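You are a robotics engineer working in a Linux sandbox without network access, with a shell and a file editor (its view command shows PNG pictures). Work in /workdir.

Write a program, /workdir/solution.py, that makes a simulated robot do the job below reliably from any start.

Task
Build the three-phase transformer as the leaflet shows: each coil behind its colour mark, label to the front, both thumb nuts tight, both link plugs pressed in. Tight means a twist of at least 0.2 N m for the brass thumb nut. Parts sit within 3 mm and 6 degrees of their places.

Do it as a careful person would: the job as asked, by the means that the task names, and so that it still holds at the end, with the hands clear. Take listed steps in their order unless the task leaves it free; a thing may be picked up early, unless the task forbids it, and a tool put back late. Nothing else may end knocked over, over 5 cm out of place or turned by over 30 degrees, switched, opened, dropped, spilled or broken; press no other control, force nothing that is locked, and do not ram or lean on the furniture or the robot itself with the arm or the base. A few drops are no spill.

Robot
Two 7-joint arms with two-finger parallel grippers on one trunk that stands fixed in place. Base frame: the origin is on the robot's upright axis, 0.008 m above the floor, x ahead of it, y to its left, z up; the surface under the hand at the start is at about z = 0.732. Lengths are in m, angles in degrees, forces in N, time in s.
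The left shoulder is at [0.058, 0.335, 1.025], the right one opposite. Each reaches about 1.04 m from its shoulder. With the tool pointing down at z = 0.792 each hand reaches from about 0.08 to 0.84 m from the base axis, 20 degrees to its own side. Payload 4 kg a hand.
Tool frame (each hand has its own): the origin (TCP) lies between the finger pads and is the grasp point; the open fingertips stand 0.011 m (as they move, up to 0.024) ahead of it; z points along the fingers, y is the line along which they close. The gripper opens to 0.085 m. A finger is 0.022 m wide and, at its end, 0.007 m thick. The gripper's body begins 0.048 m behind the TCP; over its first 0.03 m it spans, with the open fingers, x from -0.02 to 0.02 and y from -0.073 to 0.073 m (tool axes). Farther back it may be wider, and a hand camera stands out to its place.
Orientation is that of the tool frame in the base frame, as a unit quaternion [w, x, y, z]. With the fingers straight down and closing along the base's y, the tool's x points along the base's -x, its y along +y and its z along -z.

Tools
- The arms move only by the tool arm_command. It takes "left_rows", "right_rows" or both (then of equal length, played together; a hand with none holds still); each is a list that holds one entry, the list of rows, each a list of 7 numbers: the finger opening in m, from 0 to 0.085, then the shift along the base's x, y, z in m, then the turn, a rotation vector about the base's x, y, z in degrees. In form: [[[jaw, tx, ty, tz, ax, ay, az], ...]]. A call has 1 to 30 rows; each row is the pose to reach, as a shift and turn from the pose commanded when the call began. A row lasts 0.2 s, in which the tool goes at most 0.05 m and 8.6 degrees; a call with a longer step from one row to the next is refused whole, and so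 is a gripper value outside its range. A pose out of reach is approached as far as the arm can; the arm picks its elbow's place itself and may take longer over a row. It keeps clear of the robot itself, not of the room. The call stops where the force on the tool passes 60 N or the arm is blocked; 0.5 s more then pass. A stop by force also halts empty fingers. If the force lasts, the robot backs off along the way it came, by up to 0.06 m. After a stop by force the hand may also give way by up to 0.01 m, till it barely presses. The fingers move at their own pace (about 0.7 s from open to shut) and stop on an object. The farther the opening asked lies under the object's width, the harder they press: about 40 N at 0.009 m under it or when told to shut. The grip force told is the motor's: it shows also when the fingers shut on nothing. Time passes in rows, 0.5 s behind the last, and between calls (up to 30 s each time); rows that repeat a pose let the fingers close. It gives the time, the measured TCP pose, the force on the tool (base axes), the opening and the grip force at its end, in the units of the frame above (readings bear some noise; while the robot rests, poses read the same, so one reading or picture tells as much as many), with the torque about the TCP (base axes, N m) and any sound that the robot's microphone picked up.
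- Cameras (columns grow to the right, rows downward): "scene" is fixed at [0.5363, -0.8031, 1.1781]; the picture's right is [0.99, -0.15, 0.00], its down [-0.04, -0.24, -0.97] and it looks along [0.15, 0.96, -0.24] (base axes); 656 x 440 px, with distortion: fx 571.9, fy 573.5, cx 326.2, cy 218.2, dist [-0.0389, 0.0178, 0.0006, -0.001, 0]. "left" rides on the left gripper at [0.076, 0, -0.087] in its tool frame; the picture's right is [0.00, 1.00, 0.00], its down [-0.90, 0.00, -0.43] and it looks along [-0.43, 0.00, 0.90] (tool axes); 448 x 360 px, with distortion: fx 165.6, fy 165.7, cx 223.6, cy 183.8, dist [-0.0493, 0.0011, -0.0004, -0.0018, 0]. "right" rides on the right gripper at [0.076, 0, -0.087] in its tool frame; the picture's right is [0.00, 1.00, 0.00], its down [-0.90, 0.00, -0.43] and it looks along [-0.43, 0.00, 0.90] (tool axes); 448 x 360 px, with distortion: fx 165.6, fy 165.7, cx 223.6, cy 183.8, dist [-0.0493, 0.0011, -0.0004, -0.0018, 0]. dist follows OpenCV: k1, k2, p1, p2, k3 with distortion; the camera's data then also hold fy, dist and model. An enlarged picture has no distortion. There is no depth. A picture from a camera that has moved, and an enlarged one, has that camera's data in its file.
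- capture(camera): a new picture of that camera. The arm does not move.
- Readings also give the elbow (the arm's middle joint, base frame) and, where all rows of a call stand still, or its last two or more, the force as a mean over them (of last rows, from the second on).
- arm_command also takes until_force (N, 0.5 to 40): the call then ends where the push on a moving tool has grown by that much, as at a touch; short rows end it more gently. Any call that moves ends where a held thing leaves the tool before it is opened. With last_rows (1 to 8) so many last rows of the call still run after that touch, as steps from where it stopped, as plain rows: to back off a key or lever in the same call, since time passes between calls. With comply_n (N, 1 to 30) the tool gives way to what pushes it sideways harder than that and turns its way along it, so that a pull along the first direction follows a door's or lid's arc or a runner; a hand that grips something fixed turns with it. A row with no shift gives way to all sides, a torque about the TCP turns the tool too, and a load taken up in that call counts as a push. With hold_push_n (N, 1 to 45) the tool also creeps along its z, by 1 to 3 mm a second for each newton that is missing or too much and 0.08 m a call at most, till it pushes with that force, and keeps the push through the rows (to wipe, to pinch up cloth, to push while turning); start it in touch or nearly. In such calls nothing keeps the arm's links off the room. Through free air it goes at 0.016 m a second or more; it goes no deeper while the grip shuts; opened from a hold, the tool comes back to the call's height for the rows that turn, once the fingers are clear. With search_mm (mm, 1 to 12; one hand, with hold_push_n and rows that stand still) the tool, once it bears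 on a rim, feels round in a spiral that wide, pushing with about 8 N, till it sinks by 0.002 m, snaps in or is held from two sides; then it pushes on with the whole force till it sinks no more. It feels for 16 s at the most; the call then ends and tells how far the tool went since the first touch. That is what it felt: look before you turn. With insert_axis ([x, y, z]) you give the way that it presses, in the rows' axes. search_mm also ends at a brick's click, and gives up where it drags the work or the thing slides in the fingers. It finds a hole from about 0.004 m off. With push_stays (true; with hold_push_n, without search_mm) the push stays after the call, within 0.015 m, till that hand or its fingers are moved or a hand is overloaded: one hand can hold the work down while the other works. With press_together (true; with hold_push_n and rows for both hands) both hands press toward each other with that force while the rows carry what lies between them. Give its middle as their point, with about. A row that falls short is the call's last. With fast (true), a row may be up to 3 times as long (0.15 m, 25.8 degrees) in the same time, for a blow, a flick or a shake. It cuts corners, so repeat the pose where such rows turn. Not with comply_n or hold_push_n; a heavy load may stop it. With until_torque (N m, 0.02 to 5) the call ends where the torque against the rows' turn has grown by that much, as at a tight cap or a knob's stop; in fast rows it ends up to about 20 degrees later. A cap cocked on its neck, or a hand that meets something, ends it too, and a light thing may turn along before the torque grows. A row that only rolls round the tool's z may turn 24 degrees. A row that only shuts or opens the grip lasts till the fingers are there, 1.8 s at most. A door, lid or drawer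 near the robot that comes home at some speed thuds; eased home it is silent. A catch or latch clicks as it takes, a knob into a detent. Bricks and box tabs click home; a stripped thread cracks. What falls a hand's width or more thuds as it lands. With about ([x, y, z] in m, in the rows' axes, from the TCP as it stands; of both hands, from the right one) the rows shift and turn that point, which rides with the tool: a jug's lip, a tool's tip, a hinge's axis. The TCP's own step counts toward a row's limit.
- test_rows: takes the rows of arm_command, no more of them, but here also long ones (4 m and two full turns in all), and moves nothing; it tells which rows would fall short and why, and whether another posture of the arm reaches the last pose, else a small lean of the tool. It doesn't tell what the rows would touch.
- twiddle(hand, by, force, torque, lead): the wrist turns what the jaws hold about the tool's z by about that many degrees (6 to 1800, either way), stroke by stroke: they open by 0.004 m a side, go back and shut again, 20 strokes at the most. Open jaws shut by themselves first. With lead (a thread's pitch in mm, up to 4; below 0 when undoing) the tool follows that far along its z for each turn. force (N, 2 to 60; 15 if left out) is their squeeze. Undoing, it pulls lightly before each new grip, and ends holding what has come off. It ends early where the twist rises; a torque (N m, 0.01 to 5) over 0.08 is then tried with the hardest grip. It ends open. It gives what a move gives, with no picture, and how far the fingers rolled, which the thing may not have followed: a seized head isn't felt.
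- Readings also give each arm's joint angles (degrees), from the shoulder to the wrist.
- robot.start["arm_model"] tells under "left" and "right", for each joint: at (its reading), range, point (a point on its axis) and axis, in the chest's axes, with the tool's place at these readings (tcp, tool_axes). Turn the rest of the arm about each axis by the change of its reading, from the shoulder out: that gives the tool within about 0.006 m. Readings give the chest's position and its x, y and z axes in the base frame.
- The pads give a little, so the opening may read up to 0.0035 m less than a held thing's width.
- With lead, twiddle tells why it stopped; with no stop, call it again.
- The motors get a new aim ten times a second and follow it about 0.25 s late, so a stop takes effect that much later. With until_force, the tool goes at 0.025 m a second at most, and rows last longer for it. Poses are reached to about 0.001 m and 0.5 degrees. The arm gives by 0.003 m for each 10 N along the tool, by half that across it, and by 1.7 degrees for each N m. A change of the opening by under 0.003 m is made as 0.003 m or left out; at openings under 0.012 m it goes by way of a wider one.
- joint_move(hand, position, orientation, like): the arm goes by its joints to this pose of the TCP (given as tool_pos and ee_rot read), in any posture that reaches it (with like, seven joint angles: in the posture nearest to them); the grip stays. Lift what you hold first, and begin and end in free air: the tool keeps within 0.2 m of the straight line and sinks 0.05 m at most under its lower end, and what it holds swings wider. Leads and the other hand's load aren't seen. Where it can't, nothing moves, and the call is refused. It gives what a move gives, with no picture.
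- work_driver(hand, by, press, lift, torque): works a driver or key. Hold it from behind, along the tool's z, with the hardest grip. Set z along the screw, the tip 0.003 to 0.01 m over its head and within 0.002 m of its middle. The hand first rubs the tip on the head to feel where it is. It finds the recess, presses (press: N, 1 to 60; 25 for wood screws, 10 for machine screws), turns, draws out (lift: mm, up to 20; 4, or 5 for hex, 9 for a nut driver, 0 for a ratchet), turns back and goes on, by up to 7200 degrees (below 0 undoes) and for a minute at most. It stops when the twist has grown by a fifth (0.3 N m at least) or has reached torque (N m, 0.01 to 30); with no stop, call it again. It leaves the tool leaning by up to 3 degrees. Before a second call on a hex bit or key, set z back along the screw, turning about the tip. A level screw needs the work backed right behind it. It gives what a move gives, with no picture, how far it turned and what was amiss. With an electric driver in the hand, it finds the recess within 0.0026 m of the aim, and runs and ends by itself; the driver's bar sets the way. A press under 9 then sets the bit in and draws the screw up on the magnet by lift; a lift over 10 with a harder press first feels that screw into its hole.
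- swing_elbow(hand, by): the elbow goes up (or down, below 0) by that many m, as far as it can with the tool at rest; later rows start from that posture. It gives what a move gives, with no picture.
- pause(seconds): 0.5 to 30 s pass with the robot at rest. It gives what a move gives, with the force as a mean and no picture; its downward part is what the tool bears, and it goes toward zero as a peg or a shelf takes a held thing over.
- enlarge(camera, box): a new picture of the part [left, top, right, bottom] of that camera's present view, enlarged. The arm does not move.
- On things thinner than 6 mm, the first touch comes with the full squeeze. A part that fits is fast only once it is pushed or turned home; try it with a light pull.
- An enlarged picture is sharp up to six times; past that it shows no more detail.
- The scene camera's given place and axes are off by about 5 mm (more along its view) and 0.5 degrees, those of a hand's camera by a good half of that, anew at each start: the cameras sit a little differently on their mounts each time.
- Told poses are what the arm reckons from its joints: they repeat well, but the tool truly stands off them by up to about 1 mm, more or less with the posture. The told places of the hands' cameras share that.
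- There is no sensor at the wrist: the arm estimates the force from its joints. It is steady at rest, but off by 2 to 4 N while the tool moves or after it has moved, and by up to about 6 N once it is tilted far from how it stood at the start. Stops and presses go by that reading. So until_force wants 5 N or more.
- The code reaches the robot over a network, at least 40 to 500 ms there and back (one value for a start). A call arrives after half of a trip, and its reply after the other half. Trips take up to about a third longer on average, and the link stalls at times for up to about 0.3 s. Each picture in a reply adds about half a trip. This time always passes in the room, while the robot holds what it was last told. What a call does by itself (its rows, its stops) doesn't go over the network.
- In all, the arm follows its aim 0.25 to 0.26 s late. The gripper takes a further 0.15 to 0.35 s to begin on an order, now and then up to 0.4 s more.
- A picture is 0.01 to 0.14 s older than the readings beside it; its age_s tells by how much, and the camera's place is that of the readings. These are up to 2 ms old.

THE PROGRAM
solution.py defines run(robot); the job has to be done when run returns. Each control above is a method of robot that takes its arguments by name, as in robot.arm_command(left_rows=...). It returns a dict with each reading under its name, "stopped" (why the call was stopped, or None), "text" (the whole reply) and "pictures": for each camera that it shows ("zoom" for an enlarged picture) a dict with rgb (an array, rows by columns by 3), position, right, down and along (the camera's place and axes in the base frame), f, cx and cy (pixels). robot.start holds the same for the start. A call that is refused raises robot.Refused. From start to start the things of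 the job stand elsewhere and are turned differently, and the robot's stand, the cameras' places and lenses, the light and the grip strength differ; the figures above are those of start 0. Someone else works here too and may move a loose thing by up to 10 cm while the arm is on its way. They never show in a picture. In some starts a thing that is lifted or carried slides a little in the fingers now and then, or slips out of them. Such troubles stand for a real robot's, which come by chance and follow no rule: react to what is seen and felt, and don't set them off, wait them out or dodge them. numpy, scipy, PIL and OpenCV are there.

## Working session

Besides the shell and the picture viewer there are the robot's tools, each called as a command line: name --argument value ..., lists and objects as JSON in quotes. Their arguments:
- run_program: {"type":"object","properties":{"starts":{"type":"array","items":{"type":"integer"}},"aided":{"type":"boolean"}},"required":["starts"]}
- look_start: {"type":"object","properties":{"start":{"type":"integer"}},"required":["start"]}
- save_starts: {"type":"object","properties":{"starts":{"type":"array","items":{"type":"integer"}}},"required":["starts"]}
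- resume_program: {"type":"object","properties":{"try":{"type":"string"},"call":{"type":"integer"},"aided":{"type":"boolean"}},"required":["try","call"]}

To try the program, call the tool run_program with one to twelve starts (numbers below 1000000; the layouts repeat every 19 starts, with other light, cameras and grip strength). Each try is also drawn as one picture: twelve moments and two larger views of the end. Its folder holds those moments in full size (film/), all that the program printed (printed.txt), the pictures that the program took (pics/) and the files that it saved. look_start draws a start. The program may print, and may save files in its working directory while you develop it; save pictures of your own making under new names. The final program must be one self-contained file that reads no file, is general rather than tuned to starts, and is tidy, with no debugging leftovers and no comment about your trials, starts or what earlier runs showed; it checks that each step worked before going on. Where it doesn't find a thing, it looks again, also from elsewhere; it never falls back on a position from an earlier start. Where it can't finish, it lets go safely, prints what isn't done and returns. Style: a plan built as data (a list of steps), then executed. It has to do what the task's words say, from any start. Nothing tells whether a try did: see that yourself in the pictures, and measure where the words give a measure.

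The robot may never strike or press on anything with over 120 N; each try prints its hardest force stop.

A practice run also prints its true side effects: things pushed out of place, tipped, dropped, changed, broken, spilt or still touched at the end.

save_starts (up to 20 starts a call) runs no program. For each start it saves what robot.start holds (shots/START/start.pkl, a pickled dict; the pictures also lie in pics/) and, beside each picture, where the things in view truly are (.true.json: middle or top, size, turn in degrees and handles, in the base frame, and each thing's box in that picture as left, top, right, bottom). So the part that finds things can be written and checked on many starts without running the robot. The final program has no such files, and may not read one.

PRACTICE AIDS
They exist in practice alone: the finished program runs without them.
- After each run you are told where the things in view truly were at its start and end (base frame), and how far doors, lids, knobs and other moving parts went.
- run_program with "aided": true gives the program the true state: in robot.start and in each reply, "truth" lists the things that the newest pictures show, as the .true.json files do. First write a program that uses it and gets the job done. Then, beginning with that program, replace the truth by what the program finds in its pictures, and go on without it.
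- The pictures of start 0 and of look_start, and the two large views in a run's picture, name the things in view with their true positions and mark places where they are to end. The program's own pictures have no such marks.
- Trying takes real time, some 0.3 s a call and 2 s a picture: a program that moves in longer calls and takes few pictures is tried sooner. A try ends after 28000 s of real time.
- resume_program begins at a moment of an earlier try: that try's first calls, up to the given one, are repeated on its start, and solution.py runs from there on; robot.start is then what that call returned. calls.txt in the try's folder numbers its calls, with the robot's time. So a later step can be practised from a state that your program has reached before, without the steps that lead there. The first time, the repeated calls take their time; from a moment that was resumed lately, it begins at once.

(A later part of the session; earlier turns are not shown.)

```bash
cd /workdir && ls && cat build.py && cat mk.sh && python3 build.py && wc -l solution.py && sed -n 1,420p solution.py
```

```text
bf.py
br.py
build.py
dev.py
dims.py
dims_base.py
dims_f.py
dims_nut.py
dims_parts.py
dims_plug.py
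dist.py
drop.py
ed.py
ev.sh
lay.py
lg.sh
mk.sh
mont.py
off.py
pics
pp.sh
ps.py
rg.sh
roll.py
runs
sb.sh
sec.sh
sheet.py
shots
solution.py
src
src_v1
src_v2
src_v3
src_v4
src_v5
start0
t1.py
t10.py
t11.py
t12.py
t13.py
t14.py
t15.py
t16.py
t17.py
t18.py
t19.py
t2.py
t20.py
t3.py
t4.py
t5.py
t6.py
t7.py
t8.py
t9.py
t_torque.py
tight.py
tmp
tq.py
tri.py
xlib.py
import glob,sys
s='\n\n'.join(open(f).read() for f in sorted(glob.glob('src/*.py'))+sys.argv[1:])
open('solution.py','w').write(s); compile(s,'solution.py','exec'); print(s.count('\n'),'lines')
#!/bin/bash
# mk.sh [words...] : dev build, optionally only the steps naming these words
python3 build.py dev.py
if [ $# -gt 0 ]; then printf "ONLY=(%s); FAKE=%s\n" "$(printf "'%s'," "$@")" "${FAKE:-True}" >> solution.py; fi
2077 lines
2077 solution.py
"""Builds the three-phase transformer kit.

The hand cameras find the base and the parts by fitting their shapes to enlarged pictures.
make_plan lists the leaflet's steps; run carries them out, and each step checks its own result.
"""

import contextlib
import copy
import dataclasses
import functools
import itertools

import cv2
import numpy as np
from numpy.linalg import inv, norm
from scipy.optimize import least_squares
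from scipy.spatial.transform import Rotation


# ---------------------------------------------------------------------------
# Geometry. A pose is a 4 x 4 matrix; lengths are in metres, angles in degrees.
# ---------------------------------------------------------------------------

MM = 0.001
UP = np.array([0.0, 0.0, 1.0])
CUBE = np.array(list(itertools.product((-1.0, 1.0), repeat=3)))


def pose(position=(0, 0, 0), axes=np.eye(3)):
    result = np.eye(4)
    result[:3, :3], result[:3, 3] = axes, position
    return result


def turn(axis, angle):
    return pose(axes=Rotation.from_euler(axis, angle, degrees=True).as_matrix())


def shift(x=0.0, y=0.0, z=0.0):
    return pose((x, y, z))


def apply(frame, points):
    return np.asarray(points) @ frame[:3, :3].T + frame[:3, 3]


def nudged(frame, step):
    """The pose shifted by step[:3] and turned in place by the rotation vector step[3:] (rad)."""
    return pose(frame[:3, 3] + step[:3], Rotation.from_rotvec(step[3:]).as_matrix() @ frame[:3, :3])


def step_between(first, second):
    spin = Rotation.from_matrix(second[:3, :3] @ first[:3, :3].T).as_rotvec()
    return np.r_[second[:3, 3] - first[:3, 3], spin]


def apart(first, second):
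    """Distance and angle between two poses."""
    step = step_between(first, second)
    return norm(step[:3]), np.degrees(norm(step[3:]))


def wrap(angle):
    return (angle + 180.0) % 360.0 - 180.0


def heading(vector):
    return np.degrees(np.arctan2(vector[1], vector[0]))


def tilt(frame):
    return np.degrees(np.arccos(np.clip(frame[2, 2], -1, 1)))


def swing(source, target):
    """The shortest rotation vector that takes one unit vector to another."""
    axis = np.cross(source, target)
    return axis / max(norm(axis), 1e-12) * np.arctan2(norm(axis), np.dot(source, target))


def box(x, y, z):
    """A box from its three ranges in mm, as (pose of its middle, half sizes)."""
    ranges = np.array([x, y, z], float) * MM
    return pose(ranges.mean(1)), np.abs(ranges[:, 1] - ranges[:, 0]) / 2


def placed(frame, boxes):
    return [(frame @ middle, half) for middle, half in boxes]


def corners(boxes):
    return np.vstack([apply(middle, CUBE * half) for middle, half in boxes])


def skin(boxes, spacing):
    """Points spread over the faces of boxes."""
    result = []
    for middle, half in boxes:
        ticks = [np.linspace(-1, 1, int(np.ceil(2 * size / spacing)) + 1) for size in half]
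        grid = np.stack(np.meshgrid(*ticks), -1).reshape(-1, 3)
        result.append(apply(middle, grid[np.abs(grid).max(1) == 1] * half))
    return np.vstack(result)


def clearance(points, boxes):
    """Each point's distance from the nearest box (below 0 inside it)."""
    result = np.ones(len(points))
    for middle, half in boxes:
        over = np.abs((points - middle[:3, 3]) @ middle[:3, :3]) - half
        result = np.minimum(result, norm(np.maximum(over, 0), axis=1) + np.minimum(over.max(1), 0))
    return result


def hidden(eye, points, boxes, margin=0.0):
    """Which points have a box, grown by the margin, between them and the eye."""
    result = np.zeros(len(points), bool)
    for middle, half in boxes:
        origin = (eye - middle[:3, 3]) @ middle[:3, :3]
        rays = (points - eye) @ middle[:3, :3] + 1e-12
        size = np.maximum(half + margin, 0)
        first, second = (-size - origin) / rays, (size - origin) / rays
        enter, leave = np.minimum(first, second).max(1), np.maximum(first, second).min(1)
        result |= (enter < leave) & (enter < 1) & (leave > 0)
    return result


# ---------------------------------------------------------------------------
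# The kit's shapes, given in mm. Each has x along the transformer, y to its back
# and z up from its own underside.
# ---------------------------------------------------------------------------

SIDES = (-1, 1)
COLOURS = ("mat", "red", "green", "yellow", "blue", "orange", "brass", "iron", "white", "pin", "hole",
           "holder", "glossy green")
LIMB_X = {"yellow": -62, "green": 0, "red": 62}
CORE_Y, RAIL_TOP, LIMB_TOP, BAR_TOP = 20, 38, 94, 123
STUD_X, STUD_TOP, THREAD_TOP, PITCH = 97, 135, 129, 1.0
BAR_HEIGHT, LIP = 15, 11
SOCKET_X, SOCKET_Y, SOCKET_TOP = 27, -50, 30
PIN_X, PIN_LENGTH, PLUG_HEIGHT = 9.5, 11, 35
HOLDER_X, HOLDER_TOP = 25, 20


def line(start, end, spacing=2.5):
    """Edge samples: rows of a point and the edge's direction there."""
    start, way = np.array(start, float), np.subtract(end, start)
    count = max(int(norm(way) / spacing), 2)
    parts = (np.arange(count)[:, None] + 0.5) / count
    return np.c_[(start + parts * way) * MM, np.tile(way / norm(way), (count, 1))]


def rectangle(x, y, z, half_x, half_y, spacing=2.5):
    ends = [(x + i * half_x, y + j * half_y, z) for i, j in ((-1, -1), (1, -1), (1, 1), (-1, 1))]
    return np.vstack([line(ends[k - 1], ends[k], spacing) for k in range(4)])


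def uprights(x, y, heights, half_x, half_y, spacing=2.5):
    return np.vstack([line(*[(x + i * half_x, y + j * half_y, z) for z in heights], spacing)
                      for i in SIDES for j in SIDES])


def circle(x, y, z, radius, count=24):
    angles = np.arange(count) * 2 * np.pi / count
    cos, sin = np.cos(angles), np.sin(angles)
    return np.c_[np.c_[x + radius * cos, y + radius * sin, z + 0 * cos] * MM, -sin, cos, 0 * cos]


def disc(radius, heights):
    """A cylinder as a fan of boxes."""
    strip = [box((-0.97 * radius, 0.97 * radius), (-0.26 * radius, 0.26 * radius), heights)]
    return [placed(turn("z", angle), strip)[0] for angle in range(0, 180, 30)]


def facets(solids, spacing):
    """Small cells that cover the outside of the boxes: middles, and normals as long as their area."""
    points, normals = [], []
    for index, (middle, half) in enumerate(solids):
        counts = np.ceil(2 * half / spacing).astype(int)
        for axis, side in itertools.product(range(3), SIDES):
            ticks = [[side] if k == axis else (2 * np.arange(n) + 1) / n - 1 for k, n in enumerate(counts)]
            cells = apply(middle, np.stack(np.meshgrid(*ticks), -1).reshape(-1, 3) * half)
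            normal = side * middle[:3, axis]
            bare = (clearance(cells + 1e-5 * normal, solids) > 0) & (clearance(cells, solids[:index]) > 1e-6)
            points.append(cells[bare])
            normals.append(np.tile(normal * 4 * half.prod() / half[axis] / len(cells), (bare.sum(), 1)))
    return np.vstack(points), np.vstack(normals)


class Shape:
    """How a thing looks: solid boxes, sharp edges, upright round rods and the colour of its faces."""

    def __init__(self, solids, edges, paint, grain, rods=(), painted=None, phases=(0,)):
        self.solids, self.edges, self.rods, self.phases = solids, np.vstack(edges), rods, phases
        self.corners = corners(solids)
        self.middle = (self.corners.min(0) + self.corners.max(0)) / 2
        self.radius = norm(self.corners - self.middle, axis=1).max()
        self.cells, self.normals = facets(painted or solids, grain * MM)
        self.paint = np.array([COLOURS.index(paint(*cell / MM)) for cell in self.cells])

    def outline(self, eye):
        """The edges, with the flanks of the rods as an eye at this place sees them."""
        edges = [self.edges]
        for x, y, heights, radius in self.rods:
            way = eye[:2] / MM - (x, y)
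            for side in SIDES:
                angle = np.arctan2(way[1], way[0]) + side * np.arccos(min(radius / norm(way), 1))
                ends = [(x + radius * np.cos(angle), y + radius * np.sin(angle), z) for z in heights]
                edges.append(line(*ends, spacing=radius ** 2 / 8))
        return np.vstack(edges)


def base_shape():
    def paint(x, y, z):
        for colour, middle in LIMB_X.items():
            if abs(x - middle) < 20 and abs(y + 18) < 10:
                return colour
        return "white" if abs(y + 51) < 10 and (abs(x) < 10 or 58 < abs(x) < 94) else "iron"

    sockets = [i * SOCKET_X + j * PIN_X for i in SIDES for j in SIDES]
    studs = [side * STUD_X for side in SIDES]
    solids = [box((-115, 115), (-72, 72), (0, 14)), box((-84, 84), (-3, 43), (14, RAIL_TOP))]
    solids += [box((x - 12, x + 12), (8, 32), (14, LIMB_TOP - 1.5)) for x in LIMB_X.values()]
    solids += [box((x - 6.5, x + 6.5), (-56.5, -43.5), (14, SOCKET_TOP)) for x in sockets]
    edges = [rectangle(side * 76, -52, 14, 18.05, 9.1) for side in SIDES]
    edges += [circle(x, SOCKET_Y, SOCKET_TOP, radius) for x in sockets for radius in (3.45, 4.65)]
    for x in LIMB_X.values():
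        edges += [rectangle(x, -18, 14, 20, 10), rectangle(x, CORE_Y, LIMB_TOP, 10.5, 10.5),
                  uprights(x, CORE_Y, (45, 91), 12, 12, 4)]
    rods = []
    for x in studs:
        edges += [circle(x, CORE_Y, STUD_TOP, 2, 16)]
        rods += [(x, CORE_Y, (40, 110), 4.95), (x, CORE_Y, (115, 133.5), 2.97)]
    return Shape(solids, edges, paint, 5, rods, painted=[box((-105, 105), (-68, -5), (13.9, 14))])


def holder_shape():
    def paint(x, y, z):
        return "holder" if z > 1 else "mat"

    tubes = [(i * HOLDER_X, j * PIN_X) for i in SIDES for j in SIDES]
    solids = [box((-41, 41), (-23, 23), (0, 8))]
    solids += [box((x - 7, x + 7), (y - 7, y + 7), (8, HOLDER_TOP)) for x, y in tubes]
    edges = [rectangle(0, 0, z, 42, 24) for z in (1.2, 6.8)]
    edges += [circle(x, y, HOLDER_TOP, radius, 12) for x, y in tubes for radius in (2.3, 4.65)]
    return Shape(solids, edges, paint, 4, painted=[solids[0], box((-54, 54), (-36, 36), (-0.1, 0))])


def coil_shape(colour):
    def paint(x, y, z):
        if z > 52 and abs(x) < 20 and abs(y + 19.5) < 4.5:
            return colour
        if abs(z - 26.2) > 23.2:
            return "iron"
        if abs(z - 26.2) > 15:
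            return "orange"
        if y < -24 and abs(x) < 17 and abs(z - 26.2) < 10:
            return "white"
        return "glossy green" if colour == "green" else colour

    solids = [box((-25, 25), (-25, 25), (3, 49.4))]
    solids += [box((-26, 26), (-26, 26), heights) for heights in ((0, 3), (49.4, 52.4))]
    edges = [rectangle(0, 0, z, 26, 26) for z in (0, 3, 49.4, 52.4)]
    edges += [rectangle(0, 0, 52.4, 12.6, 12.6, 1.5), rectangle(0, -19.5, 52.4, 20, 4.5, 1.5),
              rectangle(0, 0, 0, 14, 14), uprights(0, 0, (10, 42), 25, 25)]
    return Shape(solids, edges, paint, 3.3)


def yoke_shape():
    edges = [rectangle(0, 0, z, 74, 12) for z in (0, 24)] + [uprights(0, 0, (0, 24), 74, 12)]
    return Shape([box((-74, 74), (-12, 12), (0, 24))], edges, lambda x, y, z: "iron", 5)


def bar_shape():
    solids = [box((-110, 110), (-16.5, 16.5), (LIP, BAR_HEIGHT))]
    solids += [box((-74, 74), (side * 13, side * 16.5), (0, LIP)) for side in SIDES]
    edges = [rectangle(0, 0, z, 109.9, 16.4) for z in (LIP + 0.1, BAR_HEIGHT - 0.1)]
    for side in SIDES:
        edges += [circle(side * STUD_X, 0, z, 4.3, 32) for z in (LIP, BAR_HEIGHT)]
        edges += [line((-74, side * 16.5, 0), (74, side * 16.5, 0))]
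    return Shape(solids, edges, lambda x, y, z: "blue", 6)


def nut_shape():
    def paint(x, y, z):
        return "hole" if np.hypot(x, y) < 3 else "brass"

    def knurl(z, radius):
        points = [apply(turn("z", 7.5 * k), (radius * (1, 0.95)[k % 2], 0, z)) for k in range(48)]
        return np.vstack([line(points[k - 1], points[k]) for k in range(48)])

    low, top, bevel = 5, 16, 0.8
    edges = [circle(0, 0, z, 3.25, 32) for z in (0, top)] + [circle(0, 0, 0, 7.5, 40)]
    edges += [knurl(top, 13 - bevel), knurl(top - bevel, 13), knurl(low + bevel, 13), knurl(low, 13 - bevel)]
    solids = disc(12.4, (low + bevel, top - bevel)) + disc(11.7, (low, top)) + disc(7.4, (0, low))
    return Shape(solids, edges, paint, 2.2, painted=disc(12.4, (low, top)) + solids[-6:], phases=(0, -5, 5))


def plug_shape():
    def paint(x, y, z):
        if z > PLUG_HEIGHT - 0.1 and abs(x) < 9.5 and abs(y) < 0.9:
            return "pin"
        return "orange" if z > PIN_LENGTH - 0.1 else "pin"

    middle, half, bevel = np.array([0, 0, 23]), np.array([15.5, 6.5, 12]), 2
    pins = [side * PIN_X for side in SIDES]
    solids = [(pose(middle * MM), (half - bevel * (1 - axis)) * MM) for axis in np.eye(3)]
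    solids += [box((x - 1.5, x + 1.5), (-1.5, 1.5), (0, PIN_LENGTH)) for x in pins]
    edges = [rectangle(0, 0, PLUG_HEIGHT + 0.2, 9.55, 0.9, 0.8)]
    for face, across, along in itertools.permutations(np.eye(3)):
        for i, j in itertools.product(SIDES, SIDES):
            ends = [middle + i * face * half + (j * across + k * along) * (half - bevel) for k in SIDES]
            edges.append(line(*ends, spacing=1.5))
    return Shape(solids, edges, paint, 2, [(x, 0, (2, 10.5), 2) for x in pins])


BASE, HOLDER, YOKE, BAR = base_shape(), holder_shape(), yoke_shape(), bar_shape()
NUT, PLUG = nut_shape(), plug_shape()
STUDS = [box((x - r, x + r), (CORE_Y - r, CORE_Y + r), (14, top))
         for x in (-STUD_X, STUD_X) for r, top in ((5, 112), (3, STUD_TOP))]


# ---------------------------------------------------------------------------
# The arm
# ---------------------------------------------------------------------------

OPEN = 0.085
PAD_GIVE = 5 * MM
POINTING_DOWN = turn("x", 180)
PAD_BOXES, FINGER_BOXES = 4, 10
EASY_POSTURE = [0, 0, 0, 120, 0, 15, 0]


class Setback(Exception):
    """A step went wrong in a way that a new attempt may mend."""


def fingertip(opening):
    """How far the fingertips stand ahead of the TCP at this opening."""
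    return np.sqrt(0.0572 ** 2 - (opening / 2 - 0.0051) ** 2) - 0.0326


def gripper(opening):
    """The hand as boxes in the tool frame; the pads come first, then fingers and palm."""
    gap, tip = opening / 2 / MM, fingertip(opening) / MM

    def link(side, start, end, breadth):
        start, end = np.array([0, side * start[0], start[1]]), np.array([0, side * end[0], end[1]])
        frame = pose((start + end) / 2 * MM) @ turn("x", heading((end - start)[1:]))
        return frame, np.array([breadth, norm(end - start) / 2 + 6, 6.5]) * MM

    boxes = [box((-11, 11), (side * gap, side * (gap + 6.5)), (tip - 38, tip)) for side in SIDES]
    boxes += [box((-8.5, 8.5), (side * (gap + 6), side * (gap + 13)), (tip - 44, tip - 6)) for side in SIDES]
    boxes += [link(side, (gap + 7, tip - 45), (13, -77), 19) for side in SIDES]
    boxes += [link(side, (gap + 24, tip - 50), (56 + np.sqrt(gap), tip - 87 - gap / 4), 14.5) for side in SIDES]
    return boxes + [
        box((-15, 15), (-26, 26), (-70, -47)),
        box((-15, 15), (-56, 56), (-100, -66)),
        box((-38, 38), (-38, 38), (-140, -100)),
        box((-46, 46), (-46, 46), (-340, -140)),
        box((-54, -30), (-17, 17), (-118, -82)),
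        box((38, 77), (-46, 46), (-162, -137)),
        box((62, 98), (-14, 14), (-115, -81)),
    ]


def lean_and_yaw(frame):
    """A tool pose's lean from straight down (rotation vector) and the heading of its x axis."""
    lean = swing(-UP, frame[:3, 2])
    return lean, heading(Rotation.from_rotvec(-lean).apply(frame[:3, 0]))


def tool_pose(position, yaw, lean=np.zeros(3)):
    return pose(position, Rotation.from_rotvec(lean).as_matrix()) @ turn("z", yaw) @ POINTING_DOWN


class Arm:
    """One arm: its readings, what it can reach, and moves to absolute poses."""

    def __init__(self, robot, side):
        self.robot, self.side, self.reading = robot, side, robot.start
        model = robot.start["arm_model"][side]
        joints = np.array(model["point"])
        self.shoulder = joints[1] + robot.start["chest position"]
        self.outward = np.sign(self.shoulder[1])
        self.upper_arm = norm(joints[3] - joints[1])
        self.forearm = norm(joints[5] - joints[3])
        self.length = norm(model["tcp"] - joints[5])
        self.roll_sign = -np.sign(model["axis"][6] @ (model["tcp"] - joints[5]))
        self.aim, self.jaw, self.heard = self.pose, OPEN, ""

    def read(self, name):
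        return np.array(self.reading[f"{self.side}_{name}"])

    @property
    def pose(self):
        w, x, y, z = self.read("ee_rot")
        return pose(self.read("tool_pos"), Rotation.from_quat([x, y, z, w]).as_matrix())

    @property
    def force(self):
        return self.read("contact_force")

    @property
    def opening(self):
        return max(float(self.read("grip_width")), 0.0)

    @property
    def twisted(self):
        """Whether the elbow has wandered or the wrist has flipped, which leaves the tool less room to turn."""
        return np.abs(self.read("joint angles")[[2, 4]]).max() > 60

    def bearing(self, point):
        return heading(point - self.shoulder)

    def reaches(self, frames, spare=0.008):
        """Whether a tool pose, or each of many, suits elbow and wrist and is clear of the waiting arm."""
        span = frames[..., :3, 3] - self.length * frames[..., :3, 2] - self.shoulder
        length = norm(span, axis=-1, keepdims=True)
        along = span / length
        above = UP - along * along[..., 2:]
```

```bash
cd /workdir && sed -n 420,900p solution.py
```

```text
        above = UP - along * along[..., 2:]
        above /= norm(above, axis=-1, keepdims=True)
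        cosine = (length ** 2 + self.forearm ** 2 - self.upper_arm ** 2) / (2 * length * self.forearm)
        forearm = cosine * along - np.sqrt(np.maximum(1 - cosine ** 2, 0)) * above
        return ((length[..., 0] > 0.26 + spare) & (length[..., 0] < self.upper_arm + self.forearm - spare)
                & (self.outward * frames[..., 1, 3] > -0.22)
                & ((forearm * frames[..., :3, 2]).sum(-1) > np.cos(np.radians(112))))

    def within_reach(self, frame, pivot=None):
        """The pose, leant about the pivot just enough for the arm to reach it."""
        pivot = frame[:3, 3] if pivot is None else pivot
        hinge = pose(pivot) @ turn("z", self.bearing(pivot))
        for angle in sorted(range(-60, 40, 2), key=abs):
            leant = hinge @ turn("y", angle) @ inv(hinge) @ frame
            if self.reaches(leant):
                return leant
        return frame

    def route(self, stops, pace):
        """Row poses through the stops; the tool rolls the way that the wrist has room for."""
        joints = self.read("joint angles")
        roll, here, rows = self.roll_sign * (joints[4] + joints[6]), self.aim, []
        for stop in stops:
            (lean, yaw), (next_lean, next_yaw) = lean_and_yaw(here), lean_and_yaw(stop)
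            start, end = here[:3, 3], stop[:3, 3]
            yaw = self.bearing(start) + roll + wrap(yaw - self.bearing(start) - roll)
            roll = yaw + wrap(next_yaw - yaw) - self.bearing(end)
            if abs(roll) > 185 and abs(wrap(next_yaw - yaw)) > 20:
                roll = wrap(roll)
            spin = self.bearing(end) + roll - yaw
            sweep = abs(spin) + np.degrees(norm(next_lean - lean))
            count = int(max(norm(end - start) / pace, sweep / 8)) + 1
            for part in np.arange(1, count + 1) / count:
                rows.append(tool_pose(start + part * (end - start), yaw + part * spin,
                                      lean + part * (next_lean - lean)))
            here = stop
        return rows

    def rows(self, frames):
        """The poses as rows, with turns that count on past half a turn."""
        rows, before = [], np.zeros(3)
        for frame in frames:
            step = step_between(self.aim, frame)
            spin = np.degrees(step[3:])
            before = min(spin, spin * (1 - 360 / max(norm(spin), 1e-9)), key=lambda spin: norm(spin - before))
            rows.append(np.r_[self.jaw, step[:3], before].tolist())
        return {f"{self.side}_rows": [rows]}

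    def needs_other_posture(self, stops):
        """Whether the way through the stops would end at a joint's limit that another posture avoids."""
        frames = self.route(stops, 0.1)
        reply = self.robot.test_rows(**self.rows(frames[::-1][::len(frames) // 30 + 1][::-1]))
        return "another posture" in reply["text"]

    def play(self, frames, **options):
        """Runs row poses; returns why they ended early, or None."""
        for first in range(0, len(frames), 21):
            batch = frames[first:first + 21]
            self.reading = self.robot.arm_command(**self.rows(batch), **options)
            self.heard += str(self.reading.get("heard", ""))
            short = "".join(str(why) for name, why in self.reading.items() if "out of reach" in name)
            if self.reading["stopped"] or short:
                self.aim = self.pose
                return self.reading["stopped"] or f"out of reach: {short}"
            self.aim = batch[-1]
        return None

    def move(self, *stops, pace=0.04, **options):
        """Moves through free air and comes to rest."""
        frames = self.route(stops, pace)
        stopped = self.play(frames + frames[-1:], **options)
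        if stopped:
            raise Setback(f"a move ended early ({stopped})")
        distance, angle = apart(self.aim, self.pose)
        trust = 1.0 if distance > 1.2 * MM or angle > 0.5 else 0.4
        self.aim = nudged(self.aim, trust * step_between(self.aim, self.pose))

    def rise(self, height, pace=0.015):
        """Draws the tool straight up; against a joint's limit that takes several goes."""
        goal = self.within_reach(shift(z=height) @ self.aim)
        for _ in range(10):
            if "out of reach" not in str(self.play(self.route([goal, goal], pace))):
                break

    def untwist(self):
        """Takes the easy posture again, high up and with the wrist so straight that it can flip in place."""
        self.rise(max(1.05 - self.aim[2, 3], 0), pace=0.03)
        ahead = pose(self.shoulder) @ turn("z", 10 * self.outward)
        straight = ahead @ shift(0.49, 0, 0.05) @ turn("y", -45) @ POINTING_DOWN
        self.play(self.route([straight @ turn("z", -self.roll_sign * self.read("joint angles")[4])], 0.04))
        x, y, z, w = Rotation.from_matrix(straight[:3, :3]).as_quat()
        with contextlib.suppress(self.robot.Refused):
            self.reading = self.robot.joint_move(hand=self.side, position=straight[:3, 3].tolist(),
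                                                 orientation=[w, x, y, z], like=EASY_POSTURE)
            self.aim = self.pose
        self.move(ahead @ shift(0.42, 0, 0.02) @ POINTING_DOWN)

    def feel(self, goal, force, pace=0.004):
        """Moves toward the goal until the push has grown by this force; returns why it stopped."""
        return self.play(self.route([goal], pace), until_force=force)

    def sink(self, goal, force):
        """Pushes down toward the goal with this force; returns how far above it the tool ends."""
        self.feel(shift(z=-(3 + force / 2) * MM) @ goal, force)
        return self.pose[2, 3] - goal[2, 3]

    def press(self, goal, force):
        """Bears down toward the goal until something snaps or this force is reached, straight as the arm yields."""
        start, idle = self.pose, self.force
        for _ in range(20):
            push = self.force - idle
            missing = (12 if "snap" in self.heard else force) - push[2]
            if missing < 0 or self.pose[2, 3] < goal[2, 3] - 2 * MM:
                break
            aside = (start - self.pose)[:2, 3] + 0.2 * MM * push[:2]
            deeper = shift(*aside, -np.clip(missing / 3, 2, 6) * MM) @ self.aim
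            if self.play(self.route([deeper] * 3, 0.002)):
                break
        self.play(self.route([self.pose], 0.01))

    def grope(self):
        """Feels round for the hole under what the fingers hold."""
        self.play([self.aim] * 2, hold_push_n=9, search_mm=3, insert_axis=[0, 0, -1])
        self.aim = self.pose

    def twiddle(self, turns, **options):
        """Screws what lies between the fingers down, or up; returns why it stopped, or None."""
        way = 1 if turns > 0 else -1
        self.reading = self.robot.twiddle(hand=self.side, by=way * max(360 * abs(turns), 10), lead=way * PITCH,
                                          **options)
        self.aim, self.jaw = self.pose, self.opening
        return self.reading["stopped"]

    def grip(self, opening):
        self.jaw = float(np.clip(opening, 0, OPEN))
        self.play([self.aim] * 3)


# ---------------------------------------------------------------------------
# Pictures, and fitting shapes to them
# ---------------------------------------------------------------------------

MAT_TINT = np.array([0.70, 1.0, 0.81])


def camera_pose(picture):
    axes = np.column_stack([picture[name] for name in ("right", "down", "along")])
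    return pose(picture["position"], Rotation.from_matrix(axes).as_matrix())


def sample(image, pixels):
    """The image's values at an array of pixel positions, 0 outside it."""
    flat = pixels.reshape(-1, pixels.shape[-2], 2).astype(np.float32)
    return cv2.remap(image, flat, None, cv2.INTER_LINEAR).reshape(pixels.shape[:-1] + image.shape[2:])


def round_kernel(radius):
    return cv2.getStructuringElement(cv2.MORPH_ELLIPSE, (2 * int(round(radius)) + 1,) * 2)


def ramp(values, low, high):
    return np.clip((values - low) / (high - low), 0, 1)


def mat_tint(pictures):
    """The green mat's colour in these pictures, with its green channel as 1."""
    pixels = np.vstack([rgb[::4, ::4].reshape(-1, 3) for rgb in pictures]).astype(float)
    red, green, blue = pixels.T
    mat = pixels[(green > 1.12 * red) & (green > 1.02 * blue) & (green > 40) & (green < 248)]
    return np.median(mat / mat[:, 1:2], 0) if len(mat) else MAT_TINT


def classify(rgb, tint):
    """For each of COLOURS, how much each pixel looks like it (0 to 1)."""
    image = cv2.GaussianBlur(rgb.astype(np.float32), (0, 0), 0.8) * np.float32(MAT_TINT / tint / 255)
    hue, saturation, value = cv2.split(cv2.cvtColor(image, cv2.COLOR_RGB2HSV))

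    def hued(middle, spread, least):
        return ramp(np.abs(wrap(hue - middle)), spread + 3, spread - 3) * ramp(saturation, 0.8 * least, 1.2 * least)

    matlike = hued(145, 22, 0.17) * ramp(saturation, 0.46, 0.38)
    light = value / (np.median(value[matlike > 0.9]) if (matlike > 0.9).mean() > 0.03 else 0.65)
    grey, dark = ramp(saturation, 0.24, 0.14), ramp(light, 0.36, 0.24)
    glare = hued(150, 35, 0.06) * ramp(value, 0.9, 0.96)
    burnt_out = ramp(rgb[..., :2].min(2) / 255, 0.92, 0.97)
    gleam = np.maximum(ramp(saturation, 0.2, 0.1) * ramp(light, 1.05, 1.3), burnt_out)
    maps = {
        "mat": np.maximum(matlike * (1 - dark), glare),
        "red": hued(-2, 15, 0.33),
        "green": hued(133, 15, 0.3) * ramp(saturation, 0.35, 0.43),
        "yellow": hued(55, 13, 0.38),
        "blue": hued(215, 22, 0.28),
        "orange": np.maximum(hued(28, 15, 0.36), hued(38, 14, 0.2) * ramp(value, 0.9, 0.96)),
        "brass": np.maximum(hued(65, 33, 0.2), gleam),
        "iron": np.maximum(grey * ramp(light, 1.3, 1.05), dark),
        "white": grey * ramp(light, 0.55, 0.85),
        "pin": 0.4 * (1 - hued(28, 15, 0.36)) + 0.6 * grey,
        "hole": ramp(light, 0.85, 0.55),
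    }
    maps["holder"] = np.maximum(maps["white"], 0.8 * maps["orange"])
    maps["glossy green"] = np.maximum(maps["green"], 0.65 * maps["mat"])
    return np.stack([maps[name] for name in COLOURS]).astype(np.float32)


class View:
    """An enlarged picture from the hand camera, with where the camera and the hand were."""

    def __init__(self, eye, picture, opening):
        self.eye, self.rgb, self.focus = eye, picture["rgb"], picture["f"]
        self.centre = np.array([picture["cx"], picture["cy"]]) - 0.5
        self.size = np.array(self.rgb.shape[1::-1])
        self.told, self.opening, self.load = camera_pose(picture), opening, []
        self.tone = cv2.GaussianBlur(np.sqrt(self.rgb.astype(np.float32) / 255 + 0.02), (0, 0), 0.8)

    @property
    def camera(self):
        return self.told @ self.eye.correction

    @property
    def tool(self):
        return self.told @ inv(self.eye.mount)

    @property
    def hand(self):
        return placed(self.tool, gripper(self.opening)[:FINGER_BOXES]) + self.load

    def unblocked(self):
        return ~self.cover(self.hand, MM) & self.rgb.any(2)

    def evidence(self):
        """For each colour and pixel: from 1 (it is that colour) to -1 (it isn't), 0 behind the hand."""
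        return (2 * classify(self.rgb, self.eye.tint) - 1) * self.unblocked

    def without(self, boxes):
        """The same view with these boxes blanked out."""
        view = copy.copy(self)
        view.evidence = self.evidence * ~self.cover(boxes, MM / 2)
        return view

    def looks_like(self, *colours):
        return self.evidence[[COLOURS.index(colour) for colour in colours]].max(0)

    def project(self, points, camera=None):
        camera = self.camera if camera is None else camera
        local = (points - camera[:3, 3]) @ camera[:3, :3]
        return self.centre + self.focus * local[..., :2] / np.maximum(local[..., 2:], 0.005)

    def scale(self, point):
        """Pixels per metre at this point."""
        return self.focus / max((point - self.camera[:3, 3]) @ self.camera[:3, 2], 0.02)

    def shows(self, pixels, border=0):
        return ((pixels > border) & (pixels < self.size - 1 - border)).all(-1)

    def frames(self, boxes):
        """Whether the boxes are wholly in the picture."""
        return self.shows(self.project(corners(boxes))).all()

    def cover(self, boxes, margin=0.0):
        """The pixels that these boxes, grown by the margin, cover."""
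        mask = np.zeros(self.rgb.shape[:2], np.uint8)
        for middle, half in boxes:
            pixels = np.clip(self.project(apply(middle, CUBE * (half + margin))), -9000, 9000)
            cv2.fillConvexPoly(mask, cv2.convexHull(np.round(pixels).astype(np.int32)), 1)
        return mask > 0


class Match:
    """A shape's visible edge samples in one view, with the edges that the picture has across each of them."""

    def __init__(self, view, shape, frame, reach, blockers):
        eye = view.camera[:3, 3]
        edges = shape.outline(apply(inv(frame), eye))
        points = apply(frame, edges[:, :3])
        self.reach = float(np.clip(np.round(reach * view.scale(apply(frame, shape.middle))), 2, 25))
        seen = view.shows(view.project(points), self.reach + 3)
        seen &= ~hidden(eye, points, placed(frame, shape.solids), -0.25 * MM)
        seen &= ~hidden(eye, points, view.hand + blockers, 0.8 * MM)
        self.view, self.expected = view, int(seen.sum())
        self.points, self.normals, self.targets = np.zeros((0, 3)), np.zeros((0, 2)), np.zeros(0)
        self.strengths = None
        if self.expected:
            self.pair(frame, edges[seen])

    def pair(self, frame, edges):
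        """Pairs each sample with the nearest clear edge."""
        pixels = self.view.project(apply(frame, edges[:, :3]))
        along = self.view.project(apply(frame, edges[:, :3] + 1e-4 * edges[:, 3:])) - pixels
        along /= norm(along, axis=1, keepdims=True) + 1e-12
        across = np.c_[-along[:, 1], along[:, 0]]
        offsets = np.arange(-self.reach - 1, self.reach + 1.1, 0.5)
        scan = pixels[:, None] + offsets[:, None] * across[:, None]
        profile = np.mean([sample(self.view.tone, scan + k * along[:, None]) for k in range(-2, 3)], 0)
        slope = norm(profile[:, 2:] - profile[:, :-2], axis=2)
        before, here, after, offsets = slope[:, :-2], slope[:, 1:-1], slope[:, 2:], offsets[2:-2]
        strengths = (here >= np.maximum(before, after)) * here / (here + 0.03)
        merit = strengths * np.exp(-(offsets / self.reach) ** 2)
        best = np.arange(len(edges)), merit.argmax(1)
        curve = np.minimum(before[best] - 2 * here[best] + after[best], -1e-9)
        targets = (pixels * across).sum(1) + offsets[best[1]] + 0.25 * (before[best] - after[best]) / curve
        found = merit[best] > 0.22
        self.points, self.normals, self.targets = edges[found, :3], across[found], targets[found]
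        self.strengths = strengths[found]

    def errors(self, frame, camera=None):
        return (self.view.project(apply(frame, self.points), camera) * self.normals).sum(1) - self.targets

    def residuals(self, frame):
        """The errors in pixels, with those of stray pairs damped."""
        errors, soft = self.errors(frame), self.reach / 4
        return np.sign(errors) * soft * np.sqrt(np.log1p((errors / soft) ** 2))

    def support(self, offsets, blur):
        """For each row of offsets (pixels across the samples): how much edge the samples meet there."""
        table = cv2.GaussianBlur(self.strengths, (0, 1), 2 * blur) * 5 * blur
        rows = np.broadcast_to(np.arange(len(table), dtype=np.float32), offsets.shape)
        return cv2.remap(table, 2 * (offsets + self.reach), rows, cv2.INTER_LINEAR).sum(1)


def leeway(shifts, turns, frame=np.eye(4)):
    """How far a fit may stray: shifts in mm and turns in degrees, along and about the frame's axes."""
    sizes = np.r_[np.broadcast_to(shifts, 3) * MM, np.radians(np.broadcast_to(turns, 3))]
    return np.kron(np.eye(2), frame[:3, :3]) * sizes


def strayed(shape, frame, step):
    """The pose shifted, and turned about the shape's middle."""
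    return nudged(frame @ shift(*shape.middle), step) @ shift(*-shape.middle)


def search_edges(views, shape, guess, slack, blockers):
    """The pose within the slack at which the most edge samples lie on edges, by a broad random search."""
    matches = [Match(view, shape, guess, 4 * MM, blockers) for view in views]
    matches = [match for match in matches if len(match.points)]
    if not matches:
        return guess
    gains = [np.float32([match.errors(strayed(shape, guess, step)) - match.errors(guess) for step in slack.T])
             for match in matches]
    random, count = np.random.default_rng(0), sum(match.expected for match in matches)
    steps = np.zeros((128, 6), np.float32)
    for size in np.geomspace(1, 0.04, 9):
        moves = random.standard_normal((len(steps), 1536 // len(steps), 6), np.float32) * float(size)
        moves *= random.random(moves.shape) < 0.6
        moves[:, 0] = 0
        tried = steps[:, None] + moves
        support = sum(match.support(tried.reshape(-1, 6) @ gain, 0.6 + float(size))
                      for match, gain in zip(matches, gains))
        scores = support.reshape(tried.shape[:2]) / count - 0.002 * (tried ** 2).sum(2)
        order = np.argsort(-scores.max(1))[:int(0.75 * len(steps))]
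        steps = tried[order, scores.argmax(1)[order]]
    return strayed(shape, guess, slack @ steps[0])


def fit_edges(views, shape, guess, slack, blockers, reaches=(2.5, 1.5, 0.8, 0.5)):
    """Refines a pose on the nearest edges; returns it with the share of edges that agree."""
    def residuals(steps):
        frame = strayed(shape, guess, slack @ steps)
        return np.concatenate([match.residuals(frame) for match in matches] + [steps])

    steps, frame = np.zeros(6), guess
    for reach in reaches:
        matches = [Match(view, shape, frame, reach * MM, blockers) for view in views]
        steps = least_squares(residuals, steps, method="lm", max_nfev=70).x
        frame = strayed(shape, guess, slack @ steps)
    agreeing = sum((np.abs(match.errors(frame)) < 1).sum() for match in matches)
    return frame, agreeing / max(sum(match.expected for match in matches), 30)


def best_fit(fits):
    return max(fits, key=lambda fit: fit[1])


def fit_mount(views, eye, base, blockers):
    """Finds how the camera really sits on the hand from views of the base; returns the base's pose."""
    slacks = [leeway(4, 0.5), leeway(10, (0.05, 0.05, 3))] + [leeway(0.25, 0.04)] * len(views)
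    slack = np.concatenate([np.diag(each) for each in slacks])
    start, steps = eye.correction, np.zeros(len(slack))

    def unpack(steps):
        mount, frame, *wobbles = (steps * slack).reshape(-1, 6)
        correction = start @ nudged(np.eye(4), mount)
        cameras = [nudged(view.told, wobble) @ correction for view, wobble in zip(views, wobbles)]
        return correction, nudged(base, frame), cameras

    def residuals(steps):
        _, frame, cameras = unpack(steps)
        return np.concatenate([match.errors(frame, camera)[close] for match, camera, close
                               in zip(matches, cameras, agreeing)] + [steps])

    def seen_in(view):
        guesses = [climb([view], BASE, [shift(z=rise * MM) @ base], leeway((5, 5, 0), 0))[0] for rise in (-7, 0, 7)]
        return best_fit(fit_edges([view], BASE, guess, leeway(5, 0.5), blockers, reaches=(4, 3, 1.5, 0.8))
                        for guess in guesses + [base])[0]

    frames = [seen_in(view) for view in views]
    matches = [Match(view, BASE, frame, 0.8 * MM, blockers) for view, frame in zip(views, frames)]
    agreeing = [np.abs(match.errors(frame)) < 0.7 for match, frame in zip(matches, frames)]
    eye.correction, base, _ = unpack(least_squares(residuals, steps, method="lm").x)
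    return base


def colour_score(views, shape, axes, middles, stride=1, blockers=()):
    """For many poses at once: the apparent area of the shape that has the right colour less the area
    that hasn't, and its whole apparent area. What the blockers hide counts only a little against it."""
    cells, normals = np.float32(shape.cells - shape.middle)[::stride], np.float32(shape.normals)[::stride]
    paint = shape.paint[::stride]
    weights = np.where(paint == COLOURS.index("hole"), np.float32(5), np.float32(1))
    score = whole = 0
    for view in views:
        camera = view.camera
        turned = np.float32(camera[:3, :3].T @ axes)
        places = np.float32((middles - camera[:3, 3]) @ camera[:3, :3])
        local = turned @ cells.T + places[:, :, None]
        sight = -(places / norm(places, axis=1, keepdims=True) ** 3)[:, None] @ turned
        areas = np.maximum(sight[:, 0] @ normals.T, 0) * weights
        pixels = (local[:, :2] / local[:, 2:]).transpose(0, 2, 1) * view.focus + np.float32(view.centre)
        least = np.float32(0.8) * hidden(camera[:3, 3], middles[0] + cells @ axes[0].T, blockers, -MM) - 1
        for colour in np.unique(paint):
            chosen = paint == colour
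            evidence = np.maximum(sample(view.evidence[colour], pixels[:, chosen]), least[chosen])
            score += (evidence * areas[:, chosen]).sum(1)
        whole += areas.sum(1)
    return score, whole


def colour_fit(views, shape, frame, blockers=()):
    """How well the colours match at this pose, from -1 to 1."""
    score, whole = colour_score(views, shape, frame[None, :3, :3], apply(frame, shape.middle)[None], 1, blockers)
    return float(score[0] / whole[0])


def climb(views, shape, frames, slack, keep=1, rounds=14):
    """Improves many poses by random steps, dropping the worse ones; returns the best few."""
    random, tries = np.random.default_rng(0), 10
    axes = np.array([frame[:3, :3] for frame in frames])
    middles = np.array([apply(frame, shape.middle) for frame in frames])
    for count in range(rounds):
        tries = min(max(tries, 240 // len(axes)), 60)
        steps = random.normal(size=(len(axes), tries, 6)) * 0.12 ** (count / rounds)
        steps *= random.random(steps.shape) < 0.6
        steps[:, 0] = 0
        steps = steps.reshape(-1, 6) @ slack.T
        axes = Rotation.from_rotvec(steps[:, 3:]).as_matrix() @ np.repeat(axes, tries, 0)
        middles = np.repeat(middles, tries, 0) + steps[:, :3]
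        scores = colour_score(views, shape, axes, middles, 5 if len(axes) > 400 else 1)[0].reshape(-1, tries)
        order = np.argsort(-scores.max(1))[:max(keep, int(0.55 * len(scores)))]
        best = order * tries + scores.argmax(1)[order]
        axes, middles = axes[best], middles[best]
    return [pose(middle, turned) @ shift(*-shape.middle) for turned, middle in zip(axes, middles)]


class Chart:
    """A level grid over a part of the bench, onto which views are drawn."""

    CELL = 2 * MM

    def __init__(self, frame, x_range, y_range):
        x, y = np.meshgrid(np.arange(*x_range, self.CELL), np.arange(*y_range, self.CELL))
        self.frame, self.points = frame, apply(frame, np.stack([x, y, 0 * x], -1))

    def draw(self, views, colours, height=0.0, known=()):
        """The mean evidence for any of the colours at this height; known things count against."""
        total, seen = 0, 0
        for view in views:
            pixels = view.project(self.points + height * UP)
            weight = np.where(view.cover(known, MM), np.float32(-0.1), np.float32(1))
            total += sample(np.where(weight < 0, weight, view.looks_like(*colours)), pixels)
            seen += sample(np.abs(weight) * view.unblocked, pixels)
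        return ((total - 0.05) / (seen + 0.05)).astype(np.float32)

    def without_lines(self, image):
        """A drawing with small holes filled, less what is as thin as the marking tape."""
        filled = cv2.morphologyEx(image, cv2.MORPH_CLOSE, round_kernel(4 * MM / self.CELL))
        return cv2.morphologyEx(filled, cv2.MORPH_OPEN, round_kernel(8 * MM / self.CELL))

    def spots(self, image, length, width, count):
        """The best places for a patch of this size that stands out from its surroundings."""
        reach = int((length / 2 + 0.015) / self.CELL)
        x, y = np.meshgrid(*[np.arange(-reach, reach + 1) * self.CELL] * 2)
```

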